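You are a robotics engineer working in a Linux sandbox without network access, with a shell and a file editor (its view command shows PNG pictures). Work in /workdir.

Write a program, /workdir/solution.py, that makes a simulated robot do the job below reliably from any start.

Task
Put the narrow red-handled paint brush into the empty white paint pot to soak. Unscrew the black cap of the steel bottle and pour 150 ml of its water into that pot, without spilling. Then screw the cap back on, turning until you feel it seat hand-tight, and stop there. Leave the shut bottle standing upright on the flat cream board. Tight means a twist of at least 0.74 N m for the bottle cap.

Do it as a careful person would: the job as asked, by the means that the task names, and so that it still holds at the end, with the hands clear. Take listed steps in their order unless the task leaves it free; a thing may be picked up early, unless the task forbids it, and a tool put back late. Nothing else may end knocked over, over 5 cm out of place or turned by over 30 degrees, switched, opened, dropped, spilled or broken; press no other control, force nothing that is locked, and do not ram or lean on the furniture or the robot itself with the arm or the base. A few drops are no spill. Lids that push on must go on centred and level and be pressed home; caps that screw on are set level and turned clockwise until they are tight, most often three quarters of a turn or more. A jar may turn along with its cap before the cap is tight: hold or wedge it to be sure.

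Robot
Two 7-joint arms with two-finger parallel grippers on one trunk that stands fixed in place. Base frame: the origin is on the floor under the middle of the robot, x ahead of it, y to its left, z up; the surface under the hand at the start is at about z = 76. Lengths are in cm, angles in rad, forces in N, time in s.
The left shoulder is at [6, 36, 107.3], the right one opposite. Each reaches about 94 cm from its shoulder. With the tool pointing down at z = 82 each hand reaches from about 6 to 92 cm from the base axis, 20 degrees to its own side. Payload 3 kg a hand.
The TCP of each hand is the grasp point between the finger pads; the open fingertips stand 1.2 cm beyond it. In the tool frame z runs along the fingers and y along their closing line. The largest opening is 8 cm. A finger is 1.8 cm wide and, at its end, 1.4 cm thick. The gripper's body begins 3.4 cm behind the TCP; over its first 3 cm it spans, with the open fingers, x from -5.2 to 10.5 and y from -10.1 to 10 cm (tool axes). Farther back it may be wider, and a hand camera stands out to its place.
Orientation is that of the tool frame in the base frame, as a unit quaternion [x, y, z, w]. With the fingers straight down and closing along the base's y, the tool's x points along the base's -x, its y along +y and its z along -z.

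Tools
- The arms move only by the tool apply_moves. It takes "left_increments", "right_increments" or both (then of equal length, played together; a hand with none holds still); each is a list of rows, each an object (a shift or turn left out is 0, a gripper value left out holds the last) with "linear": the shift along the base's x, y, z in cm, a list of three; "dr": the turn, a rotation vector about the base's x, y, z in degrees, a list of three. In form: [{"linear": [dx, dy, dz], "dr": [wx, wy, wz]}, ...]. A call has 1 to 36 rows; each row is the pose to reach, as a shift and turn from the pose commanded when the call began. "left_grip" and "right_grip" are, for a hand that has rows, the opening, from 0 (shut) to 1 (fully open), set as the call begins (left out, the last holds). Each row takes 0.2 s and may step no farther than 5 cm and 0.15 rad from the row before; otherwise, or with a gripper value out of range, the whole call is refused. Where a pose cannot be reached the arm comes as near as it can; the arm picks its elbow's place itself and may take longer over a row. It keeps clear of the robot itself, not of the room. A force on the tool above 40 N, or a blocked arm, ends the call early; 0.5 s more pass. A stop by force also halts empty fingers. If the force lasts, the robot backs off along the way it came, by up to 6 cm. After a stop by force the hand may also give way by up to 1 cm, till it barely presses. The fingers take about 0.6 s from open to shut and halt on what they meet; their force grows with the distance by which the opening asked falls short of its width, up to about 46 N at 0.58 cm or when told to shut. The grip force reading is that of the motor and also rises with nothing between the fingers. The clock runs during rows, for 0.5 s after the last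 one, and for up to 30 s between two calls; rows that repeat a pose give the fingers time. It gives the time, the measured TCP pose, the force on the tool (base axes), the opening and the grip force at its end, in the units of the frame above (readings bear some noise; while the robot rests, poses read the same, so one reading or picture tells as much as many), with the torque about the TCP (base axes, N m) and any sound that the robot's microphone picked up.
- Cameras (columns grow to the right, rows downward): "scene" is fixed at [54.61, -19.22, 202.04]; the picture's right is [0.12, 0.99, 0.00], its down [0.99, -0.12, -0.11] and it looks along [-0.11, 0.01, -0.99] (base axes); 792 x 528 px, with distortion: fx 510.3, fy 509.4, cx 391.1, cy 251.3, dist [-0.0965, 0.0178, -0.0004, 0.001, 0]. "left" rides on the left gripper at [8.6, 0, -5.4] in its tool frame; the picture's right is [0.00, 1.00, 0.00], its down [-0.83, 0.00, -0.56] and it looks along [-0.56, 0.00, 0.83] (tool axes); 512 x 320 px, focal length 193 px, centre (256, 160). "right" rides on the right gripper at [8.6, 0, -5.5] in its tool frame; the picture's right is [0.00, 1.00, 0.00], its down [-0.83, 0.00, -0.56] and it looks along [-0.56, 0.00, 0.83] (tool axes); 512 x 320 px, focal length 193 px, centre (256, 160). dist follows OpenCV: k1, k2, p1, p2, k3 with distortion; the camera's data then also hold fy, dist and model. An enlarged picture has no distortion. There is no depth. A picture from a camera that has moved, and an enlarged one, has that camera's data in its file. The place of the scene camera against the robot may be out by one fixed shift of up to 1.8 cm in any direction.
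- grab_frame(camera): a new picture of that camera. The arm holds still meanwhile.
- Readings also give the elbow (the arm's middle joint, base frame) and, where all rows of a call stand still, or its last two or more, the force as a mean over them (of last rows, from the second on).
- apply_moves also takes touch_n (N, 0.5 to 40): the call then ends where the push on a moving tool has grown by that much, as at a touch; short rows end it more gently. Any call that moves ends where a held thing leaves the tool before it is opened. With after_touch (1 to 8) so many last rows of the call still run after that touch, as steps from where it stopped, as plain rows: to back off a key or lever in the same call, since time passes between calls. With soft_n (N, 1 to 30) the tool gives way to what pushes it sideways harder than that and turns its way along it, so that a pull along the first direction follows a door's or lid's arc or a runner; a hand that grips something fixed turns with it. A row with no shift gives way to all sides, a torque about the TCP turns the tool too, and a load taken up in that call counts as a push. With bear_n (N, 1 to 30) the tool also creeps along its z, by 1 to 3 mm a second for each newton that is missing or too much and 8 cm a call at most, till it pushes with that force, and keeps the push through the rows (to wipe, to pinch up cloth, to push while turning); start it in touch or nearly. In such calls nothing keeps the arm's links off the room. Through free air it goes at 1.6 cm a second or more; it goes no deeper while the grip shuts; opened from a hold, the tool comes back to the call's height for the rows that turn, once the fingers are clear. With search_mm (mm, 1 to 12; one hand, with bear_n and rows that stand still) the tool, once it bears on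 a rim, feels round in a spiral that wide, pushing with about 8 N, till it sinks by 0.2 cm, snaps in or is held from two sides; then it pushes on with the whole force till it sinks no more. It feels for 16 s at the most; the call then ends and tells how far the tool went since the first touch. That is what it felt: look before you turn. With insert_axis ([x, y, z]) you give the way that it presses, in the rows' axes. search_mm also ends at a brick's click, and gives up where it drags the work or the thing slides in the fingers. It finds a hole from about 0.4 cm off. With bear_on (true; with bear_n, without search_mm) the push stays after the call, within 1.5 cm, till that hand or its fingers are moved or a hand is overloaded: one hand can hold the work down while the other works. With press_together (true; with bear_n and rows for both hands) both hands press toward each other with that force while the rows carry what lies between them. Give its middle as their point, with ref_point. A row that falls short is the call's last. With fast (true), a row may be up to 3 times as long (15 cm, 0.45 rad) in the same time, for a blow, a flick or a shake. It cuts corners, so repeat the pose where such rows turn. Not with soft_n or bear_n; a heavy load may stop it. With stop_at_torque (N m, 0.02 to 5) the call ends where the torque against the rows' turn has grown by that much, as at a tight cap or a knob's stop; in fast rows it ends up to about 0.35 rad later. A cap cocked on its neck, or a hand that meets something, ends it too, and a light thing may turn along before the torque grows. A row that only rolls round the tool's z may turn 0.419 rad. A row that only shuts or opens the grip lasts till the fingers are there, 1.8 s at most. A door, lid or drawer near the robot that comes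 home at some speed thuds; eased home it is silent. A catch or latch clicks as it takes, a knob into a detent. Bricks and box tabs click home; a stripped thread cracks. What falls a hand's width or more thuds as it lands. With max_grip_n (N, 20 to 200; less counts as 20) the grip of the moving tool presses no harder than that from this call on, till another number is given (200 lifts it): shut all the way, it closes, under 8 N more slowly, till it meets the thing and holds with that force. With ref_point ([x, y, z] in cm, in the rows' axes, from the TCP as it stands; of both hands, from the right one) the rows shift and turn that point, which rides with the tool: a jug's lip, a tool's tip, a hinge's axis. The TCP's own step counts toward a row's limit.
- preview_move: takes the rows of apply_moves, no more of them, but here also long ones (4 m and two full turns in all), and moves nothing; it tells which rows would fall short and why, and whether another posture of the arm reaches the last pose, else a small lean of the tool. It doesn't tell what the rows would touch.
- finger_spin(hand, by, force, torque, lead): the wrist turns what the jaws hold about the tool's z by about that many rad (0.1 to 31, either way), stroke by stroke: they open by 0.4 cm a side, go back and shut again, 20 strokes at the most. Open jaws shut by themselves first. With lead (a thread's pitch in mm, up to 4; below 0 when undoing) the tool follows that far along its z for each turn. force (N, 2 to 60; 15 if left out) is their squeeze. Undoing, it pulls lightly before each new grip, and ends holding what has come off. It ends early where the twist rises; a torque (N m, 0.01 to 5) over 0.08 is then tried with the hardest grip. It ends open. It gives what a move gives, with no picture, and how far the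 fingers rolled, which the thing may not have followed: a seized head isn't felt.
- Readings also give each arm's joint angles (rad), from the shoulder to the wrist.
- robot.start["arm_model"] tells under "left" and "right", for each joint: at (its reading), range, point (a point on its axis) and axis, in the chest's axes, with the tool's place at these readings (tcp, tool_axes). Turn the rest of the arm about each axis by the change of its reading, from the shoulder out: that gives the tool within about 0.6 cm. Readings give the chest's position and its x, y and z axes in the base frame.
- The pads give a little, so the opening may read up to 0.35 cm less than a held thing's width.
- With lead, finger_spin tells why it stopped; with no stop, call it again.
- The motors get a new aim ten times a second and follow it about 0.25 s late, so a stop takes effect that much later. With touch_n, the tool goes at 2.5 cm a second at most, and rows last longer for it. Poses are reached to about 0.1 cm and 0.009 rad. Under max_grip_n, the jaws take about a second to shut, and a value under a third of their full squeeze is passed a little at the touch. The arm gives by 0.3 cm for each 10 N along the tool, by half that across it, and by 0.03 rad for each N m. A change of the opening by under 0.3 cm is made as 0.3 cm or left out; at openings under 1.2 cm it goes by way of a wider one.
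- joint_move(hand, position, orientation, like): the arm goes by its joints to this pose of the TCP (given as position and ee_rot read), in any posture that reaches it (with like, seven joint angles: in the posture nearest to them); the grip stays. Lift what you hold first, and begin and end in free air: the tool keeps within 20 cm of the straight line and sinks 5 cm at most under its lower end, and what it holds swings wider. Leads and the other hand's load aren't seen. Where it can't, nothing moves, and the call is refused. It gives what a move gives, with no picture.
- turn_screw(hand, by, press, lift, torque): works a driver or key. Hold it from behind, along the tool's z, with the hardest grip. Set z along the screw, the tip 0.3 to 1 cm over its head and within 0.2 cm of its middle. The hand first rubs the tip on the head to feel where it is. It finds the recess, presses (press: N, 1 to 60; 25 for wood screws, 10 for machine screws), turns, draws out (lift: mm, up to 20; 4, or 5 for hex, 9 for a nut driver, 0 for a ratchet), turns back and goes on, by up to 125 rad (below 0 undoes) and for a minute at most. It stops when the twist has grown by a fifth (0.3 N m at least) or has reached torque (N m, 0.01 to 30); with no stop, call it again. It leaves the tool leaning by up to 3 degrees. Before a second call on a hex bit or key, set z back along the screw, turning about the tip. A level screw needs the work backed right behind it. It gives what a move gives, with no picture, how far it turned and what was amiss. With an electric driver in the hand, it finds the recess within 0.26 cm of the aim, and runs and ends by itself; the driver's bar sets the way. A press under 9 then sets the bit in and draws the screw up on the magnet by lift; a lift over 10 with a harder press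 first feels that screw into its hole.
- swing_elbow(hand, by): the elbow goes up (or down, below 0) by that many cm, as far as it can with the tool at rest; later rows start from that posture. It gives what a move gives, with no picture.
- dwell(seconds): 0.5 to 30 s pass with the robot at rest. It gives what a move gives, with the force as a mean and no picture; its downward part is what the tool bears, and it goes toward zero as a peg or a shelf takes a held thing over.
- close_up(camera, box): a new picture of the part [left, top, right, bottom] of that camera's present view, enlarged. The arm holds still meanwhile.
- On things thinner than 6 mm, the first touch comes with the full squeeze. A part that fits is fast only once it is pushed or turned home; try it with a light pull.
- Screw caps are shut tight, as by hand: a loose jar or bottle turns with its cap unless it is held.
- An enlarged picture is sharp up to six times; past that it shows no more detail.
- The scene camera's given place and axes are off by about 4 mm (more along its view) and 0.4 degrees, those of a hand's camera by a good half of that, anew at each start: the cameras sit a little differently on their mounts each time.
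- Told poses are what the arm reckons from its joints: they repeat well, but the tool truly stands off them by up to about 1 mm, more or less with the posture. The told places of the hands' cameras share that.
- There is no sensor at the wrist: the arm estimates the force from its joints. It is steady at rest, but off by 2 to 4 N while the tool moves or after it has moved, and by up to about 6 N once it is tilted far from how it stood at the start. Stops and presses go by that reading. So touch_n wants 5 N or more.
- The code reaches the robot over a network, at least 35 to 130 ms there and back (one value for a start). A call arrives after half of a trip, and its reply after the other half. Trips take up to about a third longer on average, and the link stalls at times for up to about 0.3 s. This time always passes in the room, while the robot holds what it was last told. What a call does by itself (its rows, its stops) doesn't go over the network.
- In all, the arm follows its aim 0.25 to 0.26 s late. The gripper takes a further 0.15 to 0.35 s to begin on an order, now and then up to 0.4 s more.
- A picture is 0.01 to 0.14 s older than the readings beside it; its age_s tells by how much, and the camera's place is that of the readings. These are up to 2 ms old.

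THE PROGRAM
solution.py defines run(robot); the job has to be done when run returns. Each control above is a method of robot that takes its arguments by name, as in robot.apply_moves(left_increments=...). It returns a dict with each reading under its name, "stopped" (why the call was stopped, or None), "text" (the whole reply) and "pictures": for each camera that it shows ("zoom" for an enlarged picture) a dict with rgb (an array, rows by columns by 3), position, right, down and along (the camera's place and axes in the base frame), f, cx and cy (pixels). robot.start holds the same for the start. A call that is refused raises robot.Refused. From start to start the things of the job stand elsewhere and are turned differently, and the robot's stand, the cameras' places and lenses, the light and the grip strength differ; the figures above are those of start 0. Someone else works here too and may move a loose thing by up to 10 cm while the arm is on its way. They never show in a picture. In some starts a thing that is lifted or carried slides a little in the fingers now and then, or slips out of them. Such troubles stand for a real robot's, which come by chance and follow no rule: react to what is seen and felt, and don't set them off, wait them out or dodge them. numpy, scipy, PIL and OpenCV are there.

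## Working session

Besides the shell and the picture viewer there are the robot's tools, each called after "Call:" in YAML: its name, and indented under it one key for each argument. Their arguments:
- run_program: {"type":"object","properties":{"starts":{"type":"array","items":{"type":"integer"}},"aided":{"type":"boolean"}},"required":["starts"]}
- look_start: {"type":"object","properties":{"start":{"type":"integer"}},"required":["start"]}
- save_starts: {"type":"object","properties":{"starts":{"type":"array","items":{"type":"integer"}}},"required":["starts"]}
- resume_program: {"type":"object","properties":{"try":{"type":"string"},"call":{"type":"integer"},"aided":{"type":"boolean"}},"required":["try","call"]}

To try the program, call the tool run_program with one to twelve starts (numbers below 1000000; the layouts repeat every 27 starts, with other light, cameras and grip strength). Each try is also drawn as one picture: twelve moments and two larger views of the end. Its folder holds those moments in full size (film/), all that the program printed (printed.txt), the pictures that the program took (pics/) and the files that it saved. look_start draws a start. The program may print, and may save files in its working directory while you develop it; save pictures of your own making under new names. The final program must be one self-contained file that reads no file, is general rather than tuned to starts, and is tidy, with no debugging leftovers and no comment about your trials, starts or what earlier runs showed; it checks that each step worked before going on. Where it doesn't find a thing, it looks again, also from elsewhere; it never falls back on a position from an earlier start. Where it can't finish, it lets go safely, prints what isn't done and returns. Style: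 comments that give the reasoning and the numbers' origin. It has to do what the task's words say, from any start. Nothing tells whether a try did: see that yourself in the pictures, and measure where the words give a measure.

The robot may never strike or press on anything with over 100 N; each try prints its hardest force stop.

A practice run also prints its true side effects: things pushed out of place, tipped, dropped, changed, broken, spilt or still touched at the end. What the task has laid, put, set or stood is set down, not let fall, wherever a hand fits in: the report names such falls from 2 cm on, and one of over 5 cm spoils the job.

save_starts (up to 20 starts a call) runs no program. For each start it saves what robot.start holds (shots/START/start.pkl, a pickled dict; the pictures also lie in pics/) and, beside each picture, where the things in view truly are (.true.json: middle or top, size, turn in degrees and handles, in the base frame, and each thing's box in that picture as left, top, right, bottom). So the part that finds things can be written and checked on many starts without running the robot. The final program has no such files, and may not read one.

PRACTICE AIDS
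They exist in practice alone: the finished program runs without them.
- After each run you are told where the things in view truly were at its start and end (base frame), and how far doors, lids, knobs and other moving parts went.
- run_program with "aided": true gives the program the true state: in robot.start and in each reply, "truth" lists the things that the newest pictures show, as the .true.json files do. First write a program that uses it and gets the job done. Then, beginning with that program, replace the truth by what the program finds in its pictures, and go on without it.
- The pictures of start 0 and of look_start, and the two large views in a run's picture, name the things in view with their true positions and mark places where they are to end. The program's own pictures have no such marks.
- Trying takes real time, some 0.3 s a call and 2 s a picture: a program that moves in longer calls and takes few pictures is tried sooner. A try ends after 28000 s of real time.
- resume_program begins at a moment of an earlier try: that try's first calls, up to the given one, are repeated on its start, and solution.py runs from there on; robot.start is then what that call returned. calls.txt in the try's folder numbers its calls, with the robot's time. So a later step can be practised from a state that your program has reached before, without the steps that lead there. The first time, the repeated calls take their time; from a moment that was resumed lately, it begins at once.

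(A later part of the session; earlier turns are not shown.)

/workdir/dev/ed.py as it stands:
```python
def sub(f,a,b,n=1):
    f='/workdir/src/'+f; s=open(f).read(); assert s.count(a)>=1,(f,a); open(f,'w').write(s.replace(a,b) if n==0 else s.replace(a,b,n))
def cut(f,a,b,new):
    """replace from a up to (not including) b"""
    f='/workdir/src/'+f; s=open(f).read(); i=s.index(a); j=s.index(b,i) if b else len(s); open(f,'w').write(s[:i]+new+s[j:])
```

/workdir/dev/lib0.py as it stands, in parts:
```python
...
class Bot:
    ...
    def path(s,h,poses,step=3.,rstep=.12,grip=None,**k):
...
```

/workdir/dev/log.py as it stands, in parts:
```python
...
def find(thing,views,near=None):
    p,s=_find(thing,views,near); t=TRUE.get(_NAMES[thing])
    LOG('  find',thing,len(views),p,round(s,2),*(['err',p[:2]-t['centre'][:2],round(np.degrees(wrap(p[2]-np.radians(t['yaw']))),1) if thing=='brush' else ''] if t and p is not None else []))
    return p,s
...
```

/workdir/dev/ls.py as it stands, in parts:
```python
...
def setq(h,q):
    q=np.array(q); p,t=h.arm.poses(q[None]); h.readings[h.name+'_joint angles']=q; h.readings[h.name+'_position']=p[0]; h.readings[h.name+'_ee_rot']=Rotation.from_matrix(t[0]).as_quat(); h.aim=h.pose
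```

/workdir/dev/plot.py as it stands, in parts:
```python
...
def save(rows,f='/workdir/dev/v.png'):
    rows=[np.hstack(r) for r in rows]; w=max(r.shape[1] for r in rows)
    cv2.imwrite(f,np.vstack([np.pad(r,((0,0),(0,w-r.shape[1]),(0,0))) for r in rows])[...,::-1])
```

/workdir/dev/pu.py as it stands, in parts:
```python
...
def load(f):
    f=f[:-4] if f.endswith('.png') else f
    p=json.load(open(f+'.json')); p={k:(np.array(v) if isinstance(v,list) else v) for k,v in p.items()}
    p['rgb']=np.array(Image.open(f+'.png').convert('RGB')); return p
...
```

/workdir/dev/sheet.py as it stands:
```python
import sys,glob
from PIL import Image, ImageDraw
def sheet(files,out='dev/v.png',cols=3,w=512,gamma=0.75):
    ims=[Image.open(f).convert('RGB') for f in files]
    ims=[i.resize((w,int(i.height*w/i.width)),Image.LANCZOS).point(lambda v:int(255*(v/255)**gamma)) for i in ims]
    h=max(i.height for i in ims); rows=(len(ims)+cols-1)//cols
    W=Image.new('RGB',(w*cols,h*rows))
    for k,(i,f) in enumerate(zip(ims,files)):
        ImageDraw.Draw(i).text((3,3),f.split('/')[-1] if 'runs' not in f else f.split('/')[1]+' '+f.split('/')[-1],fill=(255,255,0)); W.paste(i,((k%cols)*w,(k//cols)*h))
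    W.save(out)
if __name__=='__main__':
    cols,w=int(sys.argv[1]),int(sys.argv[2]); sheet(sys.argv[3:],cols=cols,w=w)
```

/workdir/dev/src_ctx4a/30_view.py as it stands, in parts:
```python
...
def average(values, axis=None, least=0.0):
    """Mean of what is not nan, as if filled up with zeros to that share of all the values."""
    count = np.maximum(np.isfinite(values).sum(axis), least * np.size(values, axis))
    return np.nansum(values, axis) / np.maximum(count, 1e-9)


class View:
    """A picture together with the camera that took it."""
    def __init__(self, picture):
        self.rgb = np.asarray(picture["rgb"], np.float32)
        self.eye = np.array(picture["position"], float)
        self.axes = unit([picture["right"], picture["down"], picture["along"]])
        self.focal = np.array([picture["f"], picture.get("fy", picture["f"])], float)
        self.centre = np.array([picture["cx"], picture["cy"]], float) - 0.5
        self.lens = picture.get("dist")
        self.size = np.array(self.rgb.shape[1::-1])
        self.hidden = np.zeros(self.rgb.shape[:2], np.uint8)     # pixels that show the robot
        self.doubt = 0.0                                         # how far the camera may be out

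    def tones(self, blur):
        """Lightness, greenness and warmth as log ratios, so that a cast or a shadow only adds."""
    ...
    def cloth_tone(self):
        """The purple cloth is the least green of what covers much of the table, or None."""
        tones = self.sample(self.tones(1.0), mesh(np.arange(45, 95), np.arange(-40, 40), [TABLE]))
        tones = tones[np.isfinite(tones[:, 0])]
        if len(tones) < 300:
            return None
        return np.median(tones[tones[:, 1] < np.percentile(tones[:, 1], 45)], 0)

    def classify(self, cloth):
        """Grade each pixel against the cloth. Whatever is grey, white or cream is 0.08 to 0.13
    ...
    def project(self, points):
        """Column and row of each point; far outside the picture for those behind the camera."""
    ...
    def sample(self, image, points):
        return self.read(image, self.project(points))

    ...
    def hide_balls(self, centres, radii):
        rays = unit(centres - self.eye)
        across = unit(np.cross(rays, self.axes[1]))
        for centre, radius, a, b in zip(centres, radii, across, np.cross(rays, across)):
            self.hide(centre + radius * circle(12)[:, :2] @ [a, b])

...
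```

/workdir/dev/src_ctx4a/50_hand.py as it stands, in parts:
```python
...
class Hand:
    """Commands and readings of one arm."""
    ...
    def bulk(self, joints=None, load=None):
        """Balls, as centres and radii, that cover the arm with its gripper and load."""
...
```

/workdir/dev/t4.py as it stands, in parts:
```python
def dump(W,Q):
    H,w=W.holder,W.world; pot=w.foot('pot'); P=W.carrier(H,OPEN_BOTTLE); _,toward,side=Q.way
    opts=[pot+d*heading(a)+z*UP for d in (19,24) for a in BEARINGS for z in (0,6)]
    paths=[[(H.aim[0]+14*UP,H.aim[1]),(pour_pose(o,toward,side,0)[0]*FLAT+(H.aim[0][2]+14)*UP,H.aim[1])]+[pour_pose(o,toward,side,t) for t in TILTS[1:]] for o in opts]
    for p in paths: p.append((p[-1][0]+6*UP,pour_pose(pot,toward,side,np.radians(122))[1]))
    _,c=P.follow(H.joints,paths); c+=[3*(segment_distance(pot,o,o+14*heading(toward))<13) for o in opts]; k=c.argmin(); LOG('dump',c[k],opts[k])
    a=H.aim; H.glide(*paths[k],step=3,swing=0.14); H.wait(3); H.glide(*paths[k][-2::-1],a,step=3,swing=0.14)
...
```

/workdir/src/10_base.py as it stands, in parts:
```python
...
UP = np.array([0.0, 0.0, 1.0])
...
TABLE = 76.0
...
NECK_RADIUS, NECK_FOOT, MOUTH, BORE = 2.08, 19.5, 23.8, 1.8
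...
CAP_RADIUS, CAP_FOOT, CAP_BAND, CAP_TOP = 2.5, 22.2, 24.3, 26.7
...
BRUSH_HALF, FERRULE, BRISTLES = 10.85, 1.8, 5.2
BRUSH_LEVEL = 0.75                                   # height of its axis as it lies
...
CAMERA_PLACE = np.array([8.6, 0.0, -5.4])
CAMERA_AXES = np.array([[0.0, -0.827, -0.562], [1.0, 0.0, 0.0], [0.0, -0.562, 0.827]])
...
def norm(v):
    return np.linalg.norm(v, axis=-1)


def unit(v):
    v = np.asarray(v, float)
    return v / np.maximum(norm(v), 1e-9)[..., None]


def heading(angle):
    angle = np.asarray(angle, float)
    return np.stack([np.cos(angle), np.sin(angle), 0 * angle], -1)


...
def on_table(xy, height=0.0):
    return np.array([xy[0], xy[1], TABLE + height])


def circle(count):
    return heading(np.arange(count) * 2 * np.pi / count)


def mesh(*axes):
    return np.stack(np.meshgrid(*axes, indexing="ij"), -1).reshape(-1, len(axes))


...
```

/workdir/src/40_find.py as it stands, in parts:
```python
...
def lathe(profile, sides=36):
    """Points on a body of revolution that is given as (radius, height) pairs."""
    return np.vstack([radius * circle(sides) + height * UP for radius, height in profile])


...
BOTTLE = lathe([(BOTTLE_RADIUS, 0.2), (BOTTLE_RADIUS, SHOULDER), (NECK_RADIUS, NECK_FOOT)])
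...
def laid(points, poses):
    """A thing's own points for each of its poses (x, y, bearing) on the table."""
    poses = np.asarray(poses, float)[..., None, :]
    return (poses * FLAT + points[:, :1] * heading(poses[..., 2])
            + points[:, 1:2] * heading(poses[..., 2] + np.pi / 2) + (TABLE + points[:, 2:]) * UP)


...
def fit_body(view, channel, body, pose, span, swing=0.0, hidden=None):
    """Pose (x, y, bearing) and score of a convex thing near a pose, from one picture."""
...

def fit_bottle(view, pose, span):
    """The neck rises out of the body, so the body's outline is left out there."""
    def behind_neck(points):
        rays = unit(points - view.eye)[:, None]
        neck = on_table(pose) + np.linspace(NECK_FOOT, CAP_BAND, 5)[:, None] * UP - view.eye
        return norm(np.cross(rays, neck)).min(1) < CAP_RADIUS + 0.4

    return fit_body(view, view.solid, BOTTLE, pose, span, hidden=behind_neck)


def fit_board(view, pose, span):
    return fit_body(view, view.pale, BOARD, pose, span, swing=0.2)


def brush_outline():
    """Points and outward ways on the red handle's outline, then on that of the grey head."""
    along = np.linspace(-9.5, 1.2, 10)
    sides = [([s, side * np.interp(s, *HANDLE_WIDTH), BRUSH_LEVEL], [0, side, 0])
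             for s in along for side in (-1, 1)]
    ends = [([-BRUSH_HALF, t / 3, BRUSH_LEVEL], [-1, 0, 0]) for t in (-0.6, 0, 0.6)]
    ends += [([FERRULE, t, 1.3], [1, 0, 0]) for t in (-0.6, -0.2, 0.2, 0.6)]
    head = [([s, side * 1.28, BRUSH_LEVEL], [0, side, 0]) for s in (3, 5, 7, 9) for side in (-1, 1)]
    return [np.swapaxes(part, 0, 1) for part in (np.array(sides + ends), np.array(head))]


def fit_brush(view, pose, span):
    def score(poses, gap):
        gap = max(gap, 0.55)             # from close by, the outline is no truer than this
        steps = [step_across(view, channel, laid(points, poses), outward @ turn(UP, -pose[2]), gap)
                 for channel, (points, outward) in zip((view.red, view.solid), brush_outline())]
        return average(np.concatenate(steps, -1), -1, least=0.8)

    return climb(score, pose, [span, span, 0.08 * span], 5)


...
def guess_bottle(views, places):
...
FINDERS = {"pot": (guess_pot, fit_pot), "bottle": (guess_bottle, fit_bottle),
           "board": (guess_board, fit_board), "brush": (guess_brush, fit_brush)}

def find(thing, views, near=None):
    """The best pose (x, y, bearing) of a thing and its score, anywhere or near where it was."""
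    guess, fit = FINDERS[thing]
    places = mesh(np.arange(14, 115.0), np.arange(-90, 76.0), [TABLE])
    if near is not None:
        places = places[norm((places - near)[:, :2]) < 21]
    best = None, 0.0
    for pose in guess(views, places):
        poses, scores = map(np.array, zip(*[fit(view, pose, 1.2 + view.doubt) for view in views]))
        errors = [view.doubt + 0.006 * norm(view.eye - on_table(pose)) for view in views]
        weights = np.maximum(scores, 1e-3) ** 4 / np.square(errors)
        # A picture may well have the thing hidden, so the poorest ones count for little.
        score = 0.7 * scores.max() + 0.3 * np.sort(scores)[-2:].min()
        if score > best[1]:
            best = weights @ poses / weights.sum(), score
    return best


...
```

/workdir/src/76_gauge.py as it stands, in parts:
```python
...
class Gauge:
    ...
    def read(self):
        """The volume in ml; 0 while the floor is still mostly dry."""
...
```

View /workdir/dev/v.png

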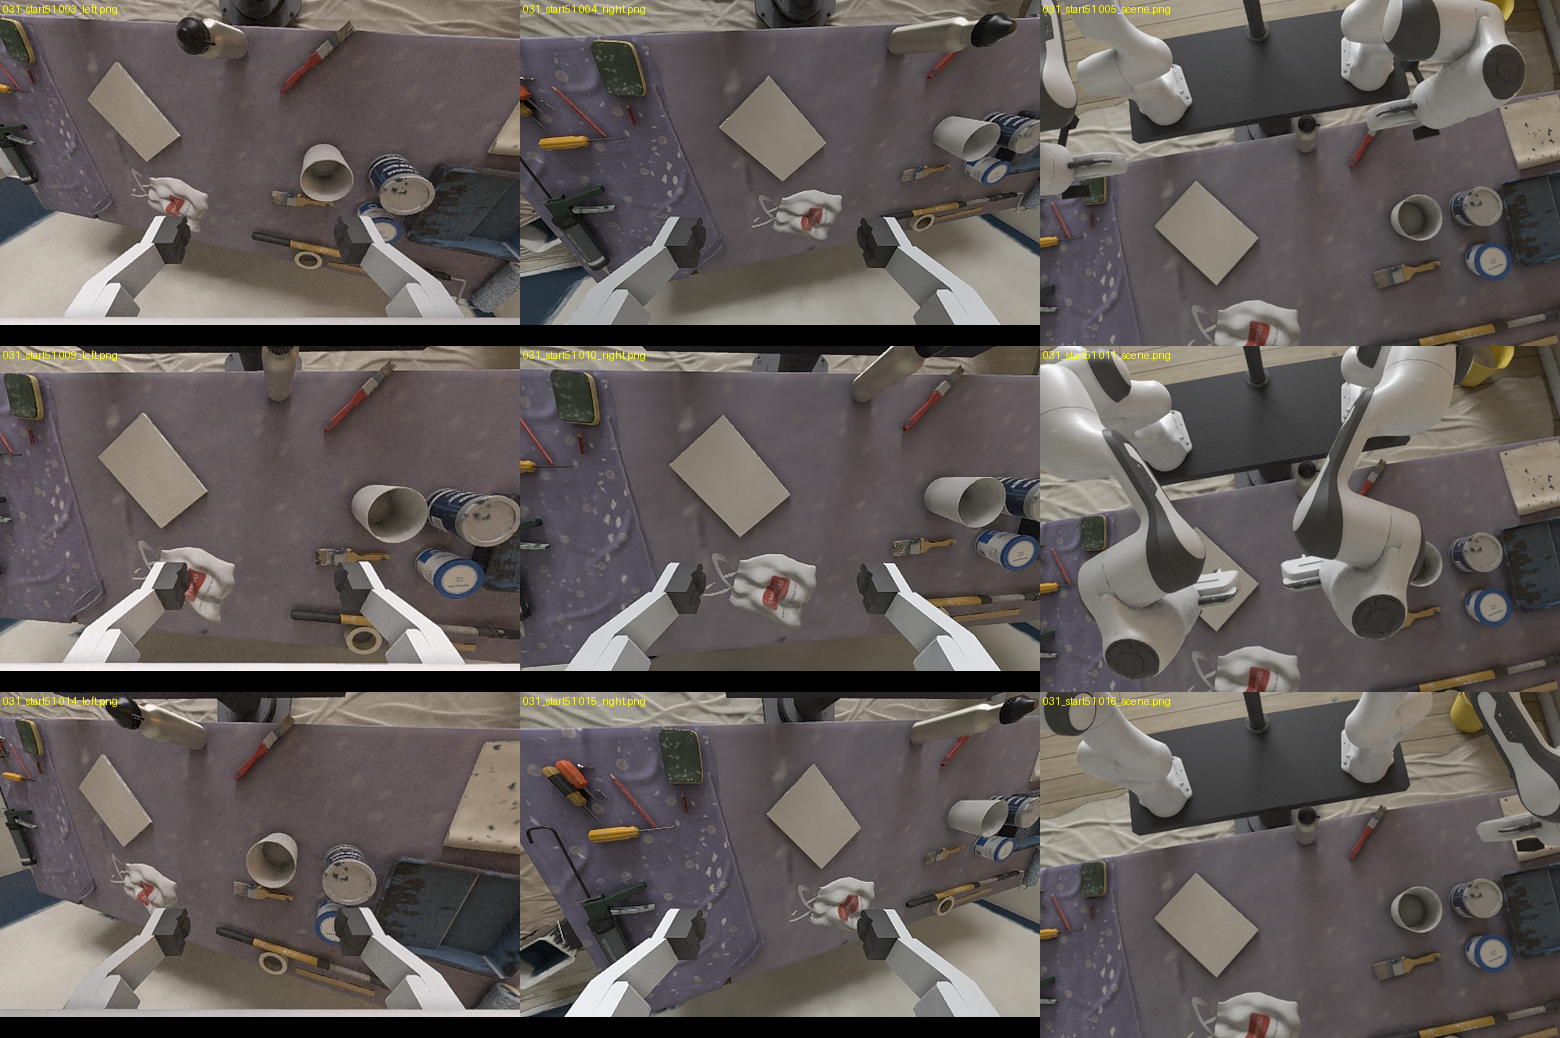

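```bash
cd /workdir && R=runs/031_start48/pics; python3 dev/sheet.py 2 600 $R/015_left.png $R/017_left.png; grep -h "^  find brush 1" runs/02[5-9]*/log.txt runs/03*/log.txt | awk '{for(i=1;i<=NF;i++) if($i=="err") print $(i-1)}' | sort -n | tr '\n' ' '; echo; grep -h "^  find bottle 3" runs/02[5-9]*/log.txt runs/03*/log.txt | awk '{for(i=1;i<=NF;i++) if($i=="err") print $(i-1)}' | sort -n | tr '\n' ' '; echo; grep -h "^  find pot" runs/02[5-9]*/log.txt runs/03*/log.txt | awk '{for(i=1;i<=NF;i++) if($i=="err") print $(i-1)}' | sort -n | head -40| tr '\n' ' '; echo; grep -h "^  find board" runs/02[5-9]*/log.txt runs/03*/log.txt | awk '{for(i=1;i<=NF;i++) if($i=="err") print $(i-1)}' | sort -n | head -40| tr '\n' ' '
```

```text
0.55 0.56 0.56 0.57 0.57 0.58 0.58 0.6 0.6 0.67 0.78 0.82 0.83 0.85 0.85 0.85 0.86 0.86 0.86 0.86 0.87 0.87 0.87 0.87 0.87 0.87 0.87 0.87 0.87 0.88 0.88 0.88 0.88 0.88 0.88 0.88 0.88 0.89 0.89 0.89 0.89 0.89 0.89 0.89 0.89 0.89 0.89 0.9 0.9 0.9 0.9 0.9 0.9 0.9 0.9 0.9 0.91 0.91 0.91 0.91 0.91 0.91 0.91 0.91 0.92 0.92 0.92 0.92 0.92 0.92 0.92 0.92 0.93 0.93 0.93 0.93 0.93 0.94 0.94 0.94 0.94 0.95 0.95 0.95 0.95 0.95 0.95 0.99 
0.43 0.44 0.44 0.45 0.45 0.47 0.49 0.49 0.51 0.51 0.52 0.52 0.52 0.52 0.52 0.53 0.53 0.54 0.57 0.62 0.62 0.63 0.66 0.66 0.68 0.7 0.7 0.71 0.72 0.73 0.74 0.75 0.76 0.78 0.78 0.79 0.79 0.8 0.8 0.8 0.8 0.8 0.8 0.81 0.81 0.81 0.81 0.81 0.81 0.81 0.82 0.82 0.82 0.82 0.82 0.82 0.83 0.83 0.83 0.83 0.83 0.83 0.83 0.83 0.83 0.83 0.84 0.84 0.84 0.85 
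0.06 0.06 0.08 0.1 0.12 0.12 0.12 0.12 0.13 0.13 0.14 0.15 0.16 0.16 0.16 0.16 0.17 0.17 0.17 0.18 0.19 0.2 0.2 0.21 0.22 0.24 0.26 0.29 0.33 0.35 0.36 0.39 0.39 0.4 0.45 0.45 0.45 0.46 0.46 0.46 
0.06 0.11 0.14 0.15 0.15 0.16 0.17 0.18 0.2 0.21 0.23 0.26 0.28 0.32 0.33 0.35 0.35 0.36 0.37 0.37 0.4 0.41 0.42 0.46 0.48 0.49 0.52 0.62 0.64 0.66 0.67 0.68 0.68 0.68 0.69 0.69 0.7 0.7 0.7 0.7 
```

View /workdir/dev/v.png

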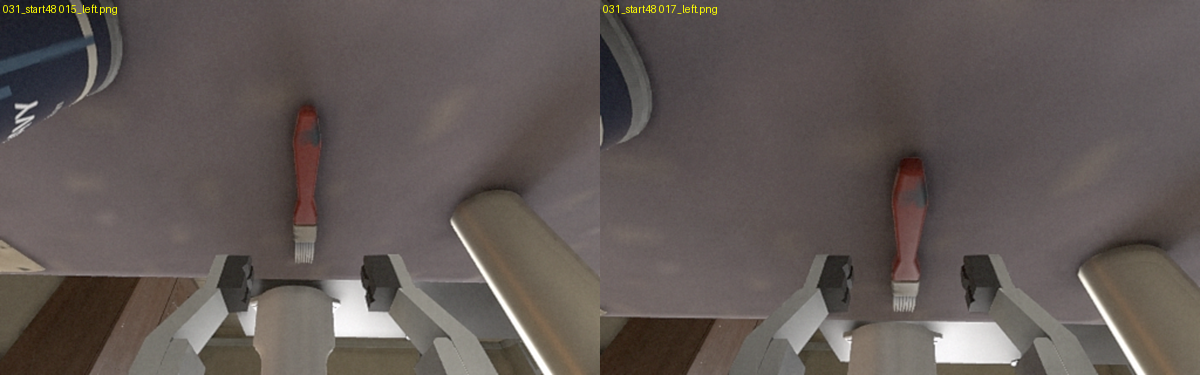

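```bash
cd /workdir && cat > dev/rp.py <<'EOF'
# replay: rebuild the views of every logged find()
import os; os.environ['OMP_NUM_THREADS']=os.environ['OPENBLAS_NUM_THREADS']='1'
exec(open('/workdir/dev/ls.py').read())
import json
from PIL import Image
def picture(f):
    j=json.load(open(f[:-4]+'.json')); j['rgb']=np.array(Image.open(f).convert('RGB')); return j
def finds(run,want=lambda thing,survey,n:True):
    L=open(run+'/log.txt').read().split('\n'); st=pickle.load(open(run+'/start.pkl','rb')); rd=dict(st)
    class Rb: start=st
    H={k[0]:Hand(Rb,k,rd) for k in('left','right')}; H['l'].other,H['r'].other=H['r'],H['l']
    ms=[np.array(re.search(r'\[(.*?)\]',l)[1].split(','),float) for l in L if '<camera_error' in l]
    if len(ms)<2: return
    H['l'].mount,H['r'].mount=ms[:2]; pics=[]; cloth={}; edge=[float(re.search(r'\(\((\S+)\)',l)[1].rstrip('),')) for l in L if '<table_edges' in l][1]
    def view(f,cam,q):
        keep={k:v for k,v in rd.items()}; rd.update(q); p=picture(f)
        if cam=='scene':
            v=View(p); v.doubt=1.5
            for h in H.values(): v.hide_balls(*h.bulk())
        else:
            h=H[cam[0]]; v=View(p); t=Rotation.from_matrix(v.axes.T@CAMERA_AXES.T); rd[cam+'_ee_rot']=t.as_quat(); rd[cam+'_position']=v.eye-t.apply(CAMERA_PLACE); v=h.view(p)
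        rd.update(keep)
        if cam not in cloth: cloth[cam]=v.cloth_tone()
        v.file=f; return v.classify(cloth[cam])
    for i,l in enumerate(L):
        m=re.match(r'#\d+ \w+ t\S+ R\d+ (\w) .* w (\S+) q (\[.*?\])',l)
        if m: h=H[m[1]]; setq(h,eval(m[3])); rd[h.name+'_grip_width']=float(m[2])
        m=re.match(r'#(\d+) pic (\w+)',l)
        if m:
            f=f'{run}/pics/{int(m[1]):03d}_{m[2]}.png'
            if os.path.exists(f):
                pics.append((f,m[2],dict(rd)))
                if m[2] not in cloth: view(*pics[-1])
        m=re.match(r'  find (\w+) (\d) \[(.*?)\] (\S+) err \[(.*?)\]',l)
        if m:
            nxt=next((x for x in L[i:] if not x.startswith('  find')),''); thing,n=m[1],int(m[2])
            survey=n==3 and ('table_edges' in nxt or 'GIVEUP cannot see' in nxt or ('plan' not in ''.join(L[:i])))
            pose=np.array(m[3].split(),float); pose[:2]-=np.array(m[5].split(),float)
            if want(thing,survey,n): yield thing,survey,[view(*p) for p in pics[-n:]],pose,float(m[4]),edge
RUNS=[r for r in sorted(glob.glob('/workdir/runs/0*_start*')) if os.path.exists(r+'/start.pkl') and os.path.exists(r+'/log.txt') and os.path.exists(r+'/pics/000_left.png')]
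EOF
cat > /tmp/a.py <<'EOF'
exec(open('/workdir/dev/rp.py').read())
print(len(RUNS),RUNS[0])
for thing,survey,views,truth,old,edge in finds('runs/031_start48',lambda t,s,n:t=='brush' and n==1):
    v=views[0]; print(v.file,find(thing,views,truth),truth,old)
    im=np.hstack([v.rgb,*[np.repeat(np.nan_to_num(c,nan=0.3)[...,None]*255,3,2) for c in(v.red,v.solid)]]).astype(np.uint8)
    for k,(pts,_) in enumerate(brush_outline()):
        for u in v.project(laid(pts,truth)): cv2.circle(im,(int(u[0]+0.5)+512*(k+1),int(u[1]+0.5)),0,(255,0,0),-1)
    if '017' in v.file: Image.fromarray(np.hstack([im[110:290,200+512*k:320+512*k] for k in range(3)])).resize((1440,720),0).save('dev/v.png'); break
EOF
python3 /tmp/a.py
```

```text
62 /workdir/runs/017_start0Traceback (most recent call last):
  File "/tmp/a.py", line 4, in <module>
    v=views[0]; print(v.file,find(thing,views,truth),truth,old)
      ~~~~~^^^
IndexError: list index out of range
```

View /workdir/dev/v.png

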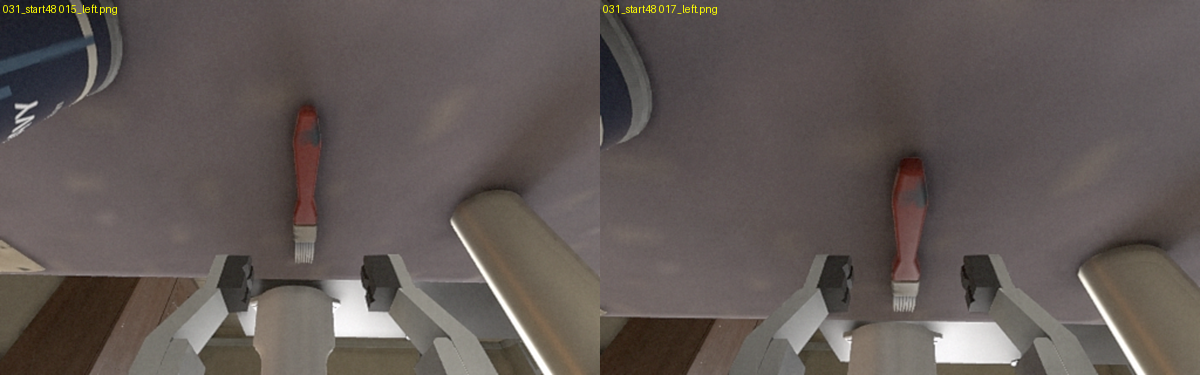

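```bash
cd /workdir && grep "pic" runs/031_start48/log.txt | head -8; head -12 runs/031_start48/calls.txt | cut -c1-100; ls runs/031_start48/pics/*.png | sed 's/.*\///' | head -14 | tr '\n' ' '
```

```text
#4 pic left R9
#5 pic right R11
#6 pic scene R14
#12 pic left R44
#14 pic left R48
#15 pic right R49
#16 pic scene R51
  <pick 1.2s False
1 1.8 s joint_move
2 3.5 s joint_move
3 5.1 s joint_move
4 5.1 s grab_frame
5 5.4 s grab_frame
6 5.6 s grab_frame
7 11.8 s joint_move
8 13.6 s joint_move
9 15.5 s joint_move
10 17.4 s joint_move
11 18.7 s apply_moves
12 18.8 s grab_frame
000_left.png 000_right.png 000_scene.png 005_left.png 006_right.png 007_scene.png 015_left.png 017_left.png 018_right.png 019_scene.png 028_left.png 029_right.png 030_scene.png 031_left.png 
```

```bash
cd /workdir && python3 - <<'EOF'
s=open('dev/rp.py').read()
s=s.replace("""    for i,l in enumerate(L):
        m=re.match(r'#\\d+ \\w+ t""","""    files=sorted((f for f in glob.glob(run+'/pics/*.png') if not os.path.basename(f).startswith('000')),key=lambda f:int(os.path.basename(f).split('_')[0]))
    if len(files)!=sum(bool(re.match(r'#\\d+ pic',l)) for l in L): print('mismatch',run,len(files)); return
    files=iter(files)
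    for i,l in enumerate(L):
        m=re.match(r'#\\d+ \\w+ t""")
s=s.replace("f=f'{run}/pics/{int(m[1]):03d}_{m[2]}.png'","f=next(files)")
open('dev/rp.py','w').write(s)
EOF
python3 /tmp/a.py
```

```text
62 /workdir/runs/017_start0
runs/031_start48/pics/015_left.png (array([37.74, 35.69,  3.19]), np.float64(0.884546661376953)) [37.4  35.6   3.19] 0.88
runs/031_start48/pics/017_left.png (array([38.16, 35.79,  3.19]), np.float64(0.5611434391566685)) [37.4  35.6   3.19] 0.56
```

View /workdir/dev/v.png

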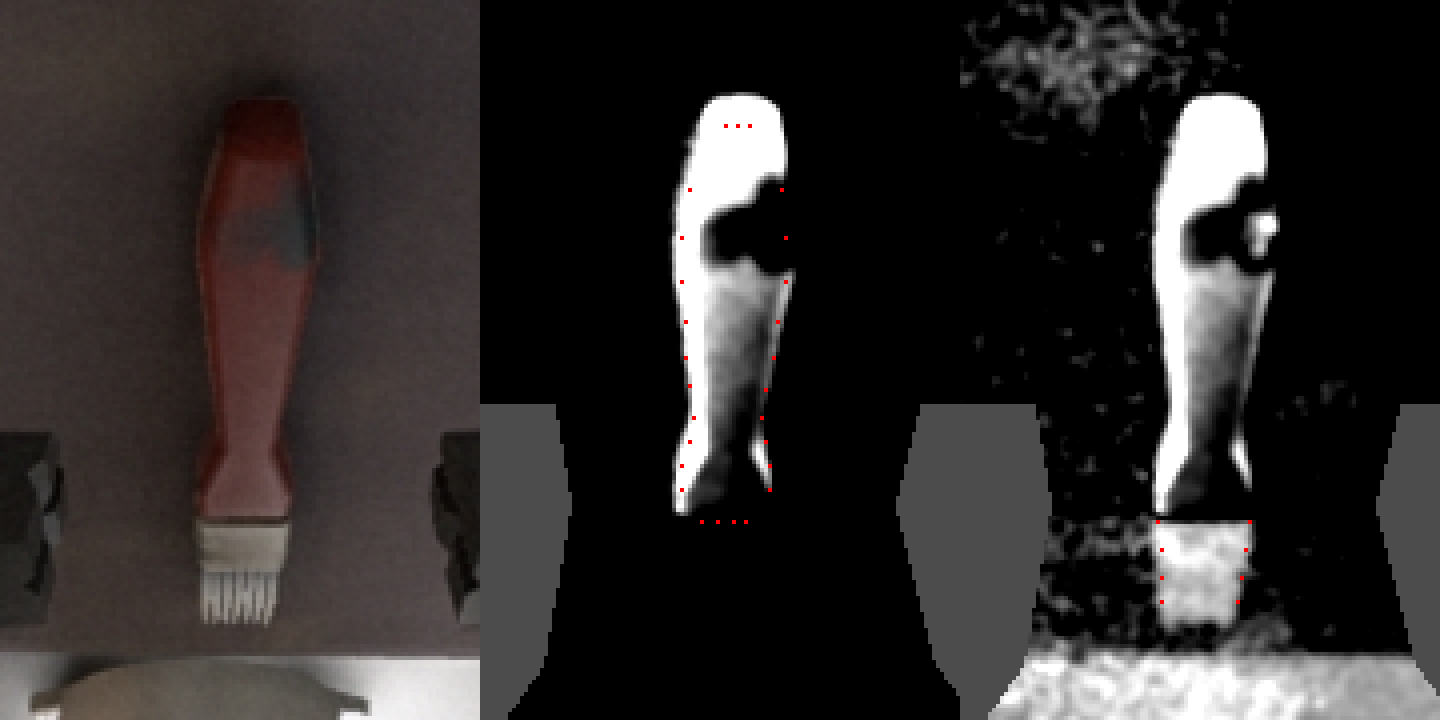

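```bash
cd /workdir && cat > /tmp/a.py <<'EOF'
exec(open('/workdir/dev/rp.py').read())
import multiprocessing as mp
INNER=lathe([(1.6,CAP_FOOT+1),(0.9,CAP_BAND)],8)
def feats(view,pose,edge):
    def behind_neck(points):
        rays = unit(points - view.eye)[:, None]
        neck = on_table(pose) + np.linspace(NECK_FOOT, CAP_BAND, 5)[:, None] * UP - view.eye
        return norm(np.cross(rays, neck)).min(1) < CAP_RADIUS + 0.4
    p,s=fit_body(view, view.solid, BOTTLE, pose, 1.2+view.doubt, hidden=behind_neck)
    d=view.sample(view.dark,laid(INNER,p)); return [*p[:2],s,average(d) if np.isfinite(d).mean()>0.3 else np.nan]
def one(run):
    out=[]
    for thing,survey,views,truth,old,edge in finds(run,lambda t,s,n:t=='bottle' and s):
        places = mesh(np.arange(14, 115.0), np.arange(-90, 76.0), [TABLE])
        G=guess_bottle(views,places)
        out.append((run[-11:],truth,edge,[(g,np.array([feats(v,g,edge) for v in views])) for g in G]))
        if len(out)>=3: break
    return out
with mp.Pool(2) as P: R=sum(P.map(one,RUNS),[])
pickle.dump(R,open('/tmp/bs.pkl','wb')); print(len(R))
EOF
time python3 /tmp/a.py; cat > /tmp/b.py <<'EOF'
import pickle,numpy as np
np.set_printoptions(precision=2,suppress=True,linewidth=220)
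R=pickle.load(open('/tmp/bs.pkl','rb'))
comb=lambda s:0.7*s.max()+0.3*np.sort(s)[-2:].min()
for name,f in dict(old=lambda F:comb(F[:,2]),cap=lambda F:comb(F[:,2]*(0.4+0.6*np.nan_to_num(F[:,3],nan=0.5))),allcap=lambda F:comb(F[:,2])*(0.3+0.7*np.nan_to_num(F[:,3],nan=0.5).mean())).items():
    T=[];Fa=[]
    for run,truth,edge,C in R:
        t=[f(F) for g,F in C if np.hypot(*(g-truth)[:2])<2.5]; T.append(max(t,default=0)); Fa.append(max(f(F) for g,F in C if np.hypot(*(g-truth)[:2])>6))
    print(name,'true',np.sort(T)[:12],'false',np.sort(Fa)[-10:])
for run,truth,edge,C in R:
    for g,F in C:
        if np.hypot(*(g-truth)[:2])<2.5 and (comb(F[:,2])<0.66 or np.nanmin(F[:,3])<0.5): print(run,truth[:2],edge,F[:,2],F[:,3])
EOF
python3 /tmp/b.py
```

```text
80
old true [0.   0.49 0.51 0.62 0.62 0.63 0.67 0.7  0.71 0.72 0.73 0.74] false [0.55 0.55 0.56 0.56 0.56 0.57 0.57 0.58 0.59 0.59]
cap true [0.   0.46 0.47 0.52 0.53 0.54 0.58 0.61 0.61 0.62 0.64 0.64] false [0.42 0.42 0.43 0.44 0.44 0.44 0.45 0.45 0.45 0.47]
allcap true [0.   0.46 0.47 0.5  0.51 0.52 0.56 0.56 0.56 0.57 0.57 0.59] false [0.4  0.4  0.4  0.41 0.41 0.41 0.42 0.42 0.43 0.44]
/017_start5 [ 49.5 -14. ] 19.0 [0.75 0.82 0.76] [0.75 0.65 0.33]
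/020_start5 [ 49.5 -14. ] 19.0 [0.73 0.82 0.78] [0.75 0.65 0.33]
/021_start5 [ 49.5 -14. ] 19.0 [0.74 0.81 0.78] [0.74 0.66 0.32]
/022_start5 [ 49.5 -14. ] 19.0 [0.76 0.81 0.77] [0.74 0.65 0.32]
/023_start5 [ 49.5 -14. ] 19.0 [0.75 0.83 0.78] [0.75 0.65 0.32]
/024_start8 [42.1 17.8] 19.0 [0.65 0.95 0.  ] [0.67 0.87 0.14]
029_start24 [28.2  9.8] 25.0 [0.62 0.61 0.44] [0.99 1.   1.  ]
029_start25 [64.8 -8.8] 19.0 [0.63 0.62 0.59] [ nan 0.74 0.86]
030_start24 [28.2  9.8] 25.0 [0.63 0.58 0.44] [1.   0.94 1.  ]
031_start51 [28.2  9.8] 25.0 [0.4  0.52 0.47] [0.92 0.79 1.  ]
031_start51 [28.2  9.8] 25.0 [0.49 0.49 0.43] [0.82 0.91 1.  ]
real	0m28.741s
user	0m50.800s
sys	0m0.826s
```

```bash
cd /workdir && cat >> /tmp/b.py <<'EOF'
print()
X=sorted([(comb(F[:,2]*(0.4+0.6*np.nan_to_num(F[:,3],nan=0.5))),run,g[:2],F) for run,truth,edge,C in R for g,F in C if np.hypot(*(g-truth)[:2])>6],key=lambda x:-x[0])
for s,run,g,F in X[:14]: print(round(s,2),run,g,F[:,2],F[:,3],(F[:,:2]-F[0,:2])[1:].ravel())
print('true spreads',np.percentile([np.hypot(*(F[1,:2]-F[0,:2])) for run,truth,edge,C in R for g,F in C if np.hypot(*(g-truth)[:2])<2.5],[50,90,97,100]))
EOF
python3 /tmp/b.py | tail -16
```

```text
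0.47 030_start40 [18. -4.] [0.55 0.46 0.15] [0.97  nan 0.41] [-0.61 -0.09 -1.78 -3.02]
0.45 /024_start8 [17. -6.] [0.46 0.51 0.19] [0.63 0.95 0.66] [-0.41  0.99 -1.55 -0.65]
0.45 029_start26 [ 15. -10.] [0.49 0.48 0.09] [0.89 0.8  0.8 ] [-0.14  1.02 -3.58 -0.1 ]
0.45 /024_start9 [16. -6.] [0.54 0.4  0.13] [0.85 0.8  0.84] [-0.35 -2.76 -2.71  0.52]
0.44 /024_start8 [17. -1.] [0.49 0.45 0.08] [0.8  0.99 0.67] [-0.63  0.58 -1.16 -4.5 ]
0.44 024_start13 [ 16. -13.] [0.41 0.49 0.24] [0.75 0.95 0.6 ] [-0.63  2.58 -3.24  1.53]
0.44 030_start43 [17. -5.] [0.46 0.5  0.2 ] [0.93 0.77 0.  ] [-0.36 -2.41 -2.72 -0.03]
0.44 029_start26 [ 15. -13.] [0.47 0.47 0.18] [0.74 0.98 0.75] [-0.    3.76 -2.9   1.89]
0.44 030_start43 [18. -9.] [0.53 0.54 0.16] [0.5  0.77 0.  ] [-0.36 -0.57 -2.05 -4.66]
0.43 029_start25 [18. -9.] [0.47 0.55 0.09] [ nan 0.77 0.73] [ 0.1   2.48 -0.47  1.17]
0.42 /020_start5 [18. -7.] [0.48 0.53 0.06] [0.58 0.75 0.  ] [-0.2  -1.32  4.52 -3.2 ]
0.42 030_start25 [18. -9.] [0.46 0.54 0.09] [ nan 0.76 0.74] [ 0.1   2.22 -0.47  0.8 ]
0.42 024_start14 [18. 35.] [0.46 0.49 0.31] [0.98  nan 1.  ] [-0.5  -2.9  -0.   -4.67]
0.42 030_start43 [ 18. -13.] [0.46 0.37 0.09] [0.97 0.87 0.  ] [-0.33  0.76 -2.11  0.17]
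true spreads [0.38 0.75 0.93 2.05]
```

```bash
cd /workdir && cat > /tmp/e.py <<'EOF'
exec(open('/workdir/dev/ed.py').read())
cut('40_find.py','def fit_bottle(','def fit_board(','''def fit_bottle(view, pose, span):
    """The body's outline is left out where the neck rises out of it, and where it has the pale
    floor behind it. Half of the score goes to the black cap, if that is in the picture."""
    def no_cloth_behind(points):
        rays = unit(points - view.eye)
        neck = on_table(pose) + np.linspace(NECK_FOOT, CAP_BAND, 5)[:, None] * UP - view.eye
        lands = view.eye[0] + rays[:, 0] * (view.eye[2] - TABLE) / np.maximum(-rays[:, 2], 0.01)
        return (norm(np.cross(rays[:, None], neck)).min(1) < CAP_RADIUS + 0.4) | (lands < view.edge)

    pose, score = fit_body(view, view.solid, BOTTLE, pose, span, hidden=no_cloth_behind)
    cap = view.sample(view.dark, laid(lathe([(1.6, CAP_FOOT + 1), (0.9, CAP_BAND)], 8), pose))
    return pose, score * (0.5 + 0.5 * np.nan_to_num(cap, nan=0.6).mean())


''')
sub('40_find.py','''def find(thing, views, near=None):
    """The best pose (x, y, bearing) of a thing and its score, anywhere or near where it was."""
    guess, fit = FINDERS[thing]
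    places = mesh(np.arange(14, 115.0), np.arange(-90, 76.0), [TABLE])
''','''def find(thing, views, near=None):
    """The best pose (x, y, bearing) of a thing and its score, anywhere or near where it was."""
    guess, fit = FINDERS[thing]
    places = mesh(np.arange(views[0].edge + 1, 115.0), np.arange(-90, 76.0), [TABLE])
''')
sub('30_view.py','''how far the camera may be out
''','''how far the camera may be out
        self.edge = 14.0                                         # the x at which the cloth begins
''')
sub('40_find.py','''def brush_outline():
    """Points and outward ways on the red handle's outline, then on that of the grey head."""
''','''def brush_outline(end_level):
    """Points and outward ways on the red handle's outline, then on that of the grey head."""
''')
sub('40_find.py','[([-BRUSH_HALF, t / 3, BRUSH_LEVEL]','[([-BRUSH_HALF, t / 3, end_level]')
sub('40_find.py','''def fit_brush(view, pose, span):
''','''def fit_brush(view, pose, span):
    end_on = (on_table(pose) - view.eye) @ heading(pose[2]) > BRUSH_HALF
    outline = brush_outline(0.2 if end_on else 1.2)      # the end's lower or its upper edge shows

''')
sub('40_find.py','view.solid), brush_outline())]','view.solid), outline)]')
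EOF
python3 /tmp/e.py; sed -i 's/v.file=f; return/v.file=f; v.edge=edge; return/' dev/rp.py
cat > dev/f1.py <<'EOF'
# true and false scores of the finders in all logged surveys
exec(open('/workdir/dev/rp.py').read())
import multiprocessing as mp
def scored(thing,views,near=None):
    guess, fit = FINDERS[thing]; places = mesh(np.arange(views[0].edge+1, 115.0), np.arange(-90, 76.0), [TABLE]); out=[]
    if near is not None: places = places[norm((places - near)[:, :2]) < 21]
    for pose in guess(views, places):
        poses, scores = map(np.array, zip(*[fit(view, pose, 1.2 + view.doubt) for view in views]))
        out.append((poses[scores.argmax()],0.7 * scores.max() + 0.3 * np.sort(scores)[-2:].min(),scores))
    return out
def one(run):
    out=[]; seen={}
    for thing,survey,views,truth,old,edge in finds(run,lambda t,s,n:t in sys.argv[1:] and (s or n==1)):
        seen[thing,survey]=seen.get((thing,survey),0)+1
        if seen[thing,survey]>3: continue
        C=scored(thing,views,None if survey else truth); d=lambda c:norm((c[0]-truth)[:2])
        t=max([c for c in C if d(c)<2.5],key=lambda c:c[1],default=(truth,0,0)); f=max([c for c in C if d(c)>7],key=lambda c:c[1],default=(truth,0,0))
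        out.append((thing,survey,views[0].file[14:],t[1],f[1],d(t),old,t[2],f[0],f[2]))
    return out
with mp.Pool(2) as P: R=sum(P.map(one,RUNS),[])
for thing in sys.argv[1:]:
  for survey in (True,False):
    X=[r for r in R if r[:2]==(thing,survey)]
    print(thing,'survey' if survey else 'single',len(X),'true',np.sort([r[3] for r in X])[:14],'false',np.sort([r[4] for r in X])[-8:],'err',np.percentile([r[5] for r in X],[50,90,100]))
    if survey:
        for r in sorted(X,key=lambda r:r[3])[:4]: print('   low',r[2],r[7])
    for r in sorted(X,key=lambda r:-r[4])[:3]: print('   false',r[2],r[8],r[9])
EOF
time python3 dev/f1.py bottle brush pot board
```

```text
bottle survey 80 true [0.36 0.55 0.58 0.59 0.61 0.62 0.65 0.66 0.66 0.66 0.67 0.67 0.67 0.67] false [0.48 0.58 0.61 0.65 0.65 0.67 0.68 0.71] err [0.44 1.58 1.72]
   low 031_start51/pics/009_left.png [0.24 0.41 0.12]
   low 029_start25/pics/009_left.png [0.5  0.54 0.55]
   low 030_start25/pics/003_left.png [0.42 0.62 0.49]
   low 029_start25/pics/003_left.png [0.43 0.64 0.49]
   false 029_start26/pics/042_left.png [15.89 -4.15  0.  ] [0.74 0.64 0.07]
   false 028_start21/pics/005_left.png [ 15.36 -12.11   0.  ] [0.62 0.7  0.06]
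   false 028_start21/pics/047_left.png [15.46  2.91  0.  ] [0.74 0.49 0.05]
bottle single 159 true [0.   0.   0.   0.   0.16 0.18 0.2  0.22 0.24 0.27 0.3  0.32 0.36 0.38] false [0.43 0.43 0.44 0.46 0.5  0.54 0.57 0.71] err [0.27 0.5  2.14]
   false 024_start15/pics/041_right.png [ 15.25 -14.65   0.  ] [0.71]
   false 031_start49/pics/044_right.png [45.54 16.92  0.  ] [0.57]
   false 024_start8/pics/043_right.png [44.94 25.18  0.  ] [0.54]
brush survey 77 true [0.77 0.82 0.85 0.85 0.86 0.86 0.87 0.88 0.88 0.89 0.89 0.89 0.9  0.9 ] false [0.68 0.68 0.68 0.69 0.7  0.7  0.73 0.79] err [0.21 0.48 1.63]
   low 027_start16/pics/005_left.png [0.84 0.61 0.06]
   low 024_start2/pics/039_left.png [0.87 0.7  0.72]
   low 030_start24/pics/003_left.png [0.87 0.5  0.81]
   low 029_start24/pics/003_left.png [0.87 0.53 0.81]
   false 031_start63/pics/003_left.png [18.58 -0.57  3.15] [0.76 0.8  0.71]
   false 029_start26/pics/005_left.png [24.89 33.7   1.59] [0.66 0.59 0.77]
   false 028_start23/pics/041_left.png [51.09 27.02  3.13] [0.7  0.63 0.7 ]
brush single 135 true [0.53 0.55 0.65 0.67 0.76 0.76 0.78 0.78 0.79 0.81 0.81 0.82 0.83 0.86] false [0.66 0.66 0.66 0.67 0.67 0.68 0.68 0.78] err [0.22 0.4  0.54]
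   false 024_start13/pics/013_right.png [31.77 31.63  1.15] [0.78]
   false 024_start11/pics/013_left.png [35.39 37.28  1.94] [0.68]
   false 030_start43/pics/012_left.png [27.95 46.71  2.53] [0.68]
pot survey 77 true [0.65 0.66 0.73 0.73 0.77 0.78 0.78 0.78 0.78 0.79 0.79 0.79 0.8  0.81] false [0.51 0.51 0.51 0.52 0.52 0.52 0.52 0.56] err [0.67 1.56 2.45]
   low 030_start45/pics/058_left.png [0.62 0.61 0.66]
   low 030_start45/pics/003_left.png [0.63 0.62 0.67]
   low 031_start49/pics/003_left.png [0.66 0.75 0.62]
   low 028_start18/pics/003_left.png [0.71 0.71 0.74]
   false 028_start23/pics/041_left.png [57.95 46.58  0.  ] [0.27 0.48 0.59]
   false 020_start5/pics/003_left.png [54.61 49.3   0.  ] [0.27 0.56 0.43]
   false 022_start5/pics/003_left.png [54.59 49.16  0.  ] [0.26 0.57 0.42]
pot single 164 true [0. 0. 0. 0. 0. 0. 0. 0. 0. 0. 0. 0. 0. 0.] false [0.37 0.38 0.39 0.4  0.4  0.41 0.44 0.45] err [0.22 0.47 0.97]
   false 031_start49/pics/045_left.png [ 84.8  -11.71   0.  ] [0.45]
   false 024_start12/pics/025_left.png [54.39 47.92  0.  ] [0.44]
   false 024_start12/pics/035_left.png [54.29 47.88  0.  ] [0.41]
board survey 63 true [0.68 0.7  0.72 0.79 0.79 0.8  0.81 0.81 0.81 0.82 0.83 0.83 0.85 0.85] false [0.57 0.57 0.57 0.59 0.59 0.64 0.64 0.66] err [0.48 1.41 1.99]
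   low 030_start45/pics/003_left.png [0.6  0.72 0.1 ]
   low 028_start18/pics/003_left.png [0.72 0.66 0.15]
   low 030_start45/pics/008_left.png [0.6  0.74 0.7 ]
   low 024_start7/pics/003_left.png [0.83 0.69 0.03]
   false 028_start4/pics/003_left.png [74.07 68.41  0.04] [0.44 0.76 0.  ]
   false 027_start4/pics/003_left.png [74.14 68.31  0.06] [0.45 0.73 0.  ]
   false 024_start4/pics/003_left.png [73.99 68.48  0.06] [0.44 0.72 0.01]
board single 91 true [0. 0. 0. 0. 0. 0. 0. 0. 0. 0. 0. 0. 0. 0.] false [0.49 0.53 0.53 0.53 0.54 0.59 0.69 0.7 ] err [0.33 0.63 1.09]
   false 023_start0/pics/157_left.png [ 62.01 -49.69   1.86] [0.7]
   false 021_start0/pics/286_left.png [ 61.98 -49.52   1.85] [0.69]
   false 031_start49/pics/258_left.png [ 35.29 -45.43   1.86] [0.59]
real	3m8.882s
user	5m54.239s
sys	0m4.302s
```

```bash
cd /workdir && for r in 029_start26 028_start21 024_start15 031_start63 031_start51 030_start42 030_start40; do echo $r $(grep table_edges runs/$r/log.txt | awk '{print $3}' | tr -d '(),' | tr '\n' ' '); done; R=runs; python3 dev/sheet.py 3 520 $R/028_start21/pics/005_left.png $R/028_start21/pics/006_right.png $R/030_start42/pics/00[3-6]_right.png
```

```text
029_start26 17.0 17.0 17.0
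028_start21 16.0 16.0 16.0
024_start15 16.0 16.0
031_start63 21.0 20.0
031_start51 26.0 25.0
030_start42 21.0 20.0
030_start40 20.0 19.0 19.0
```

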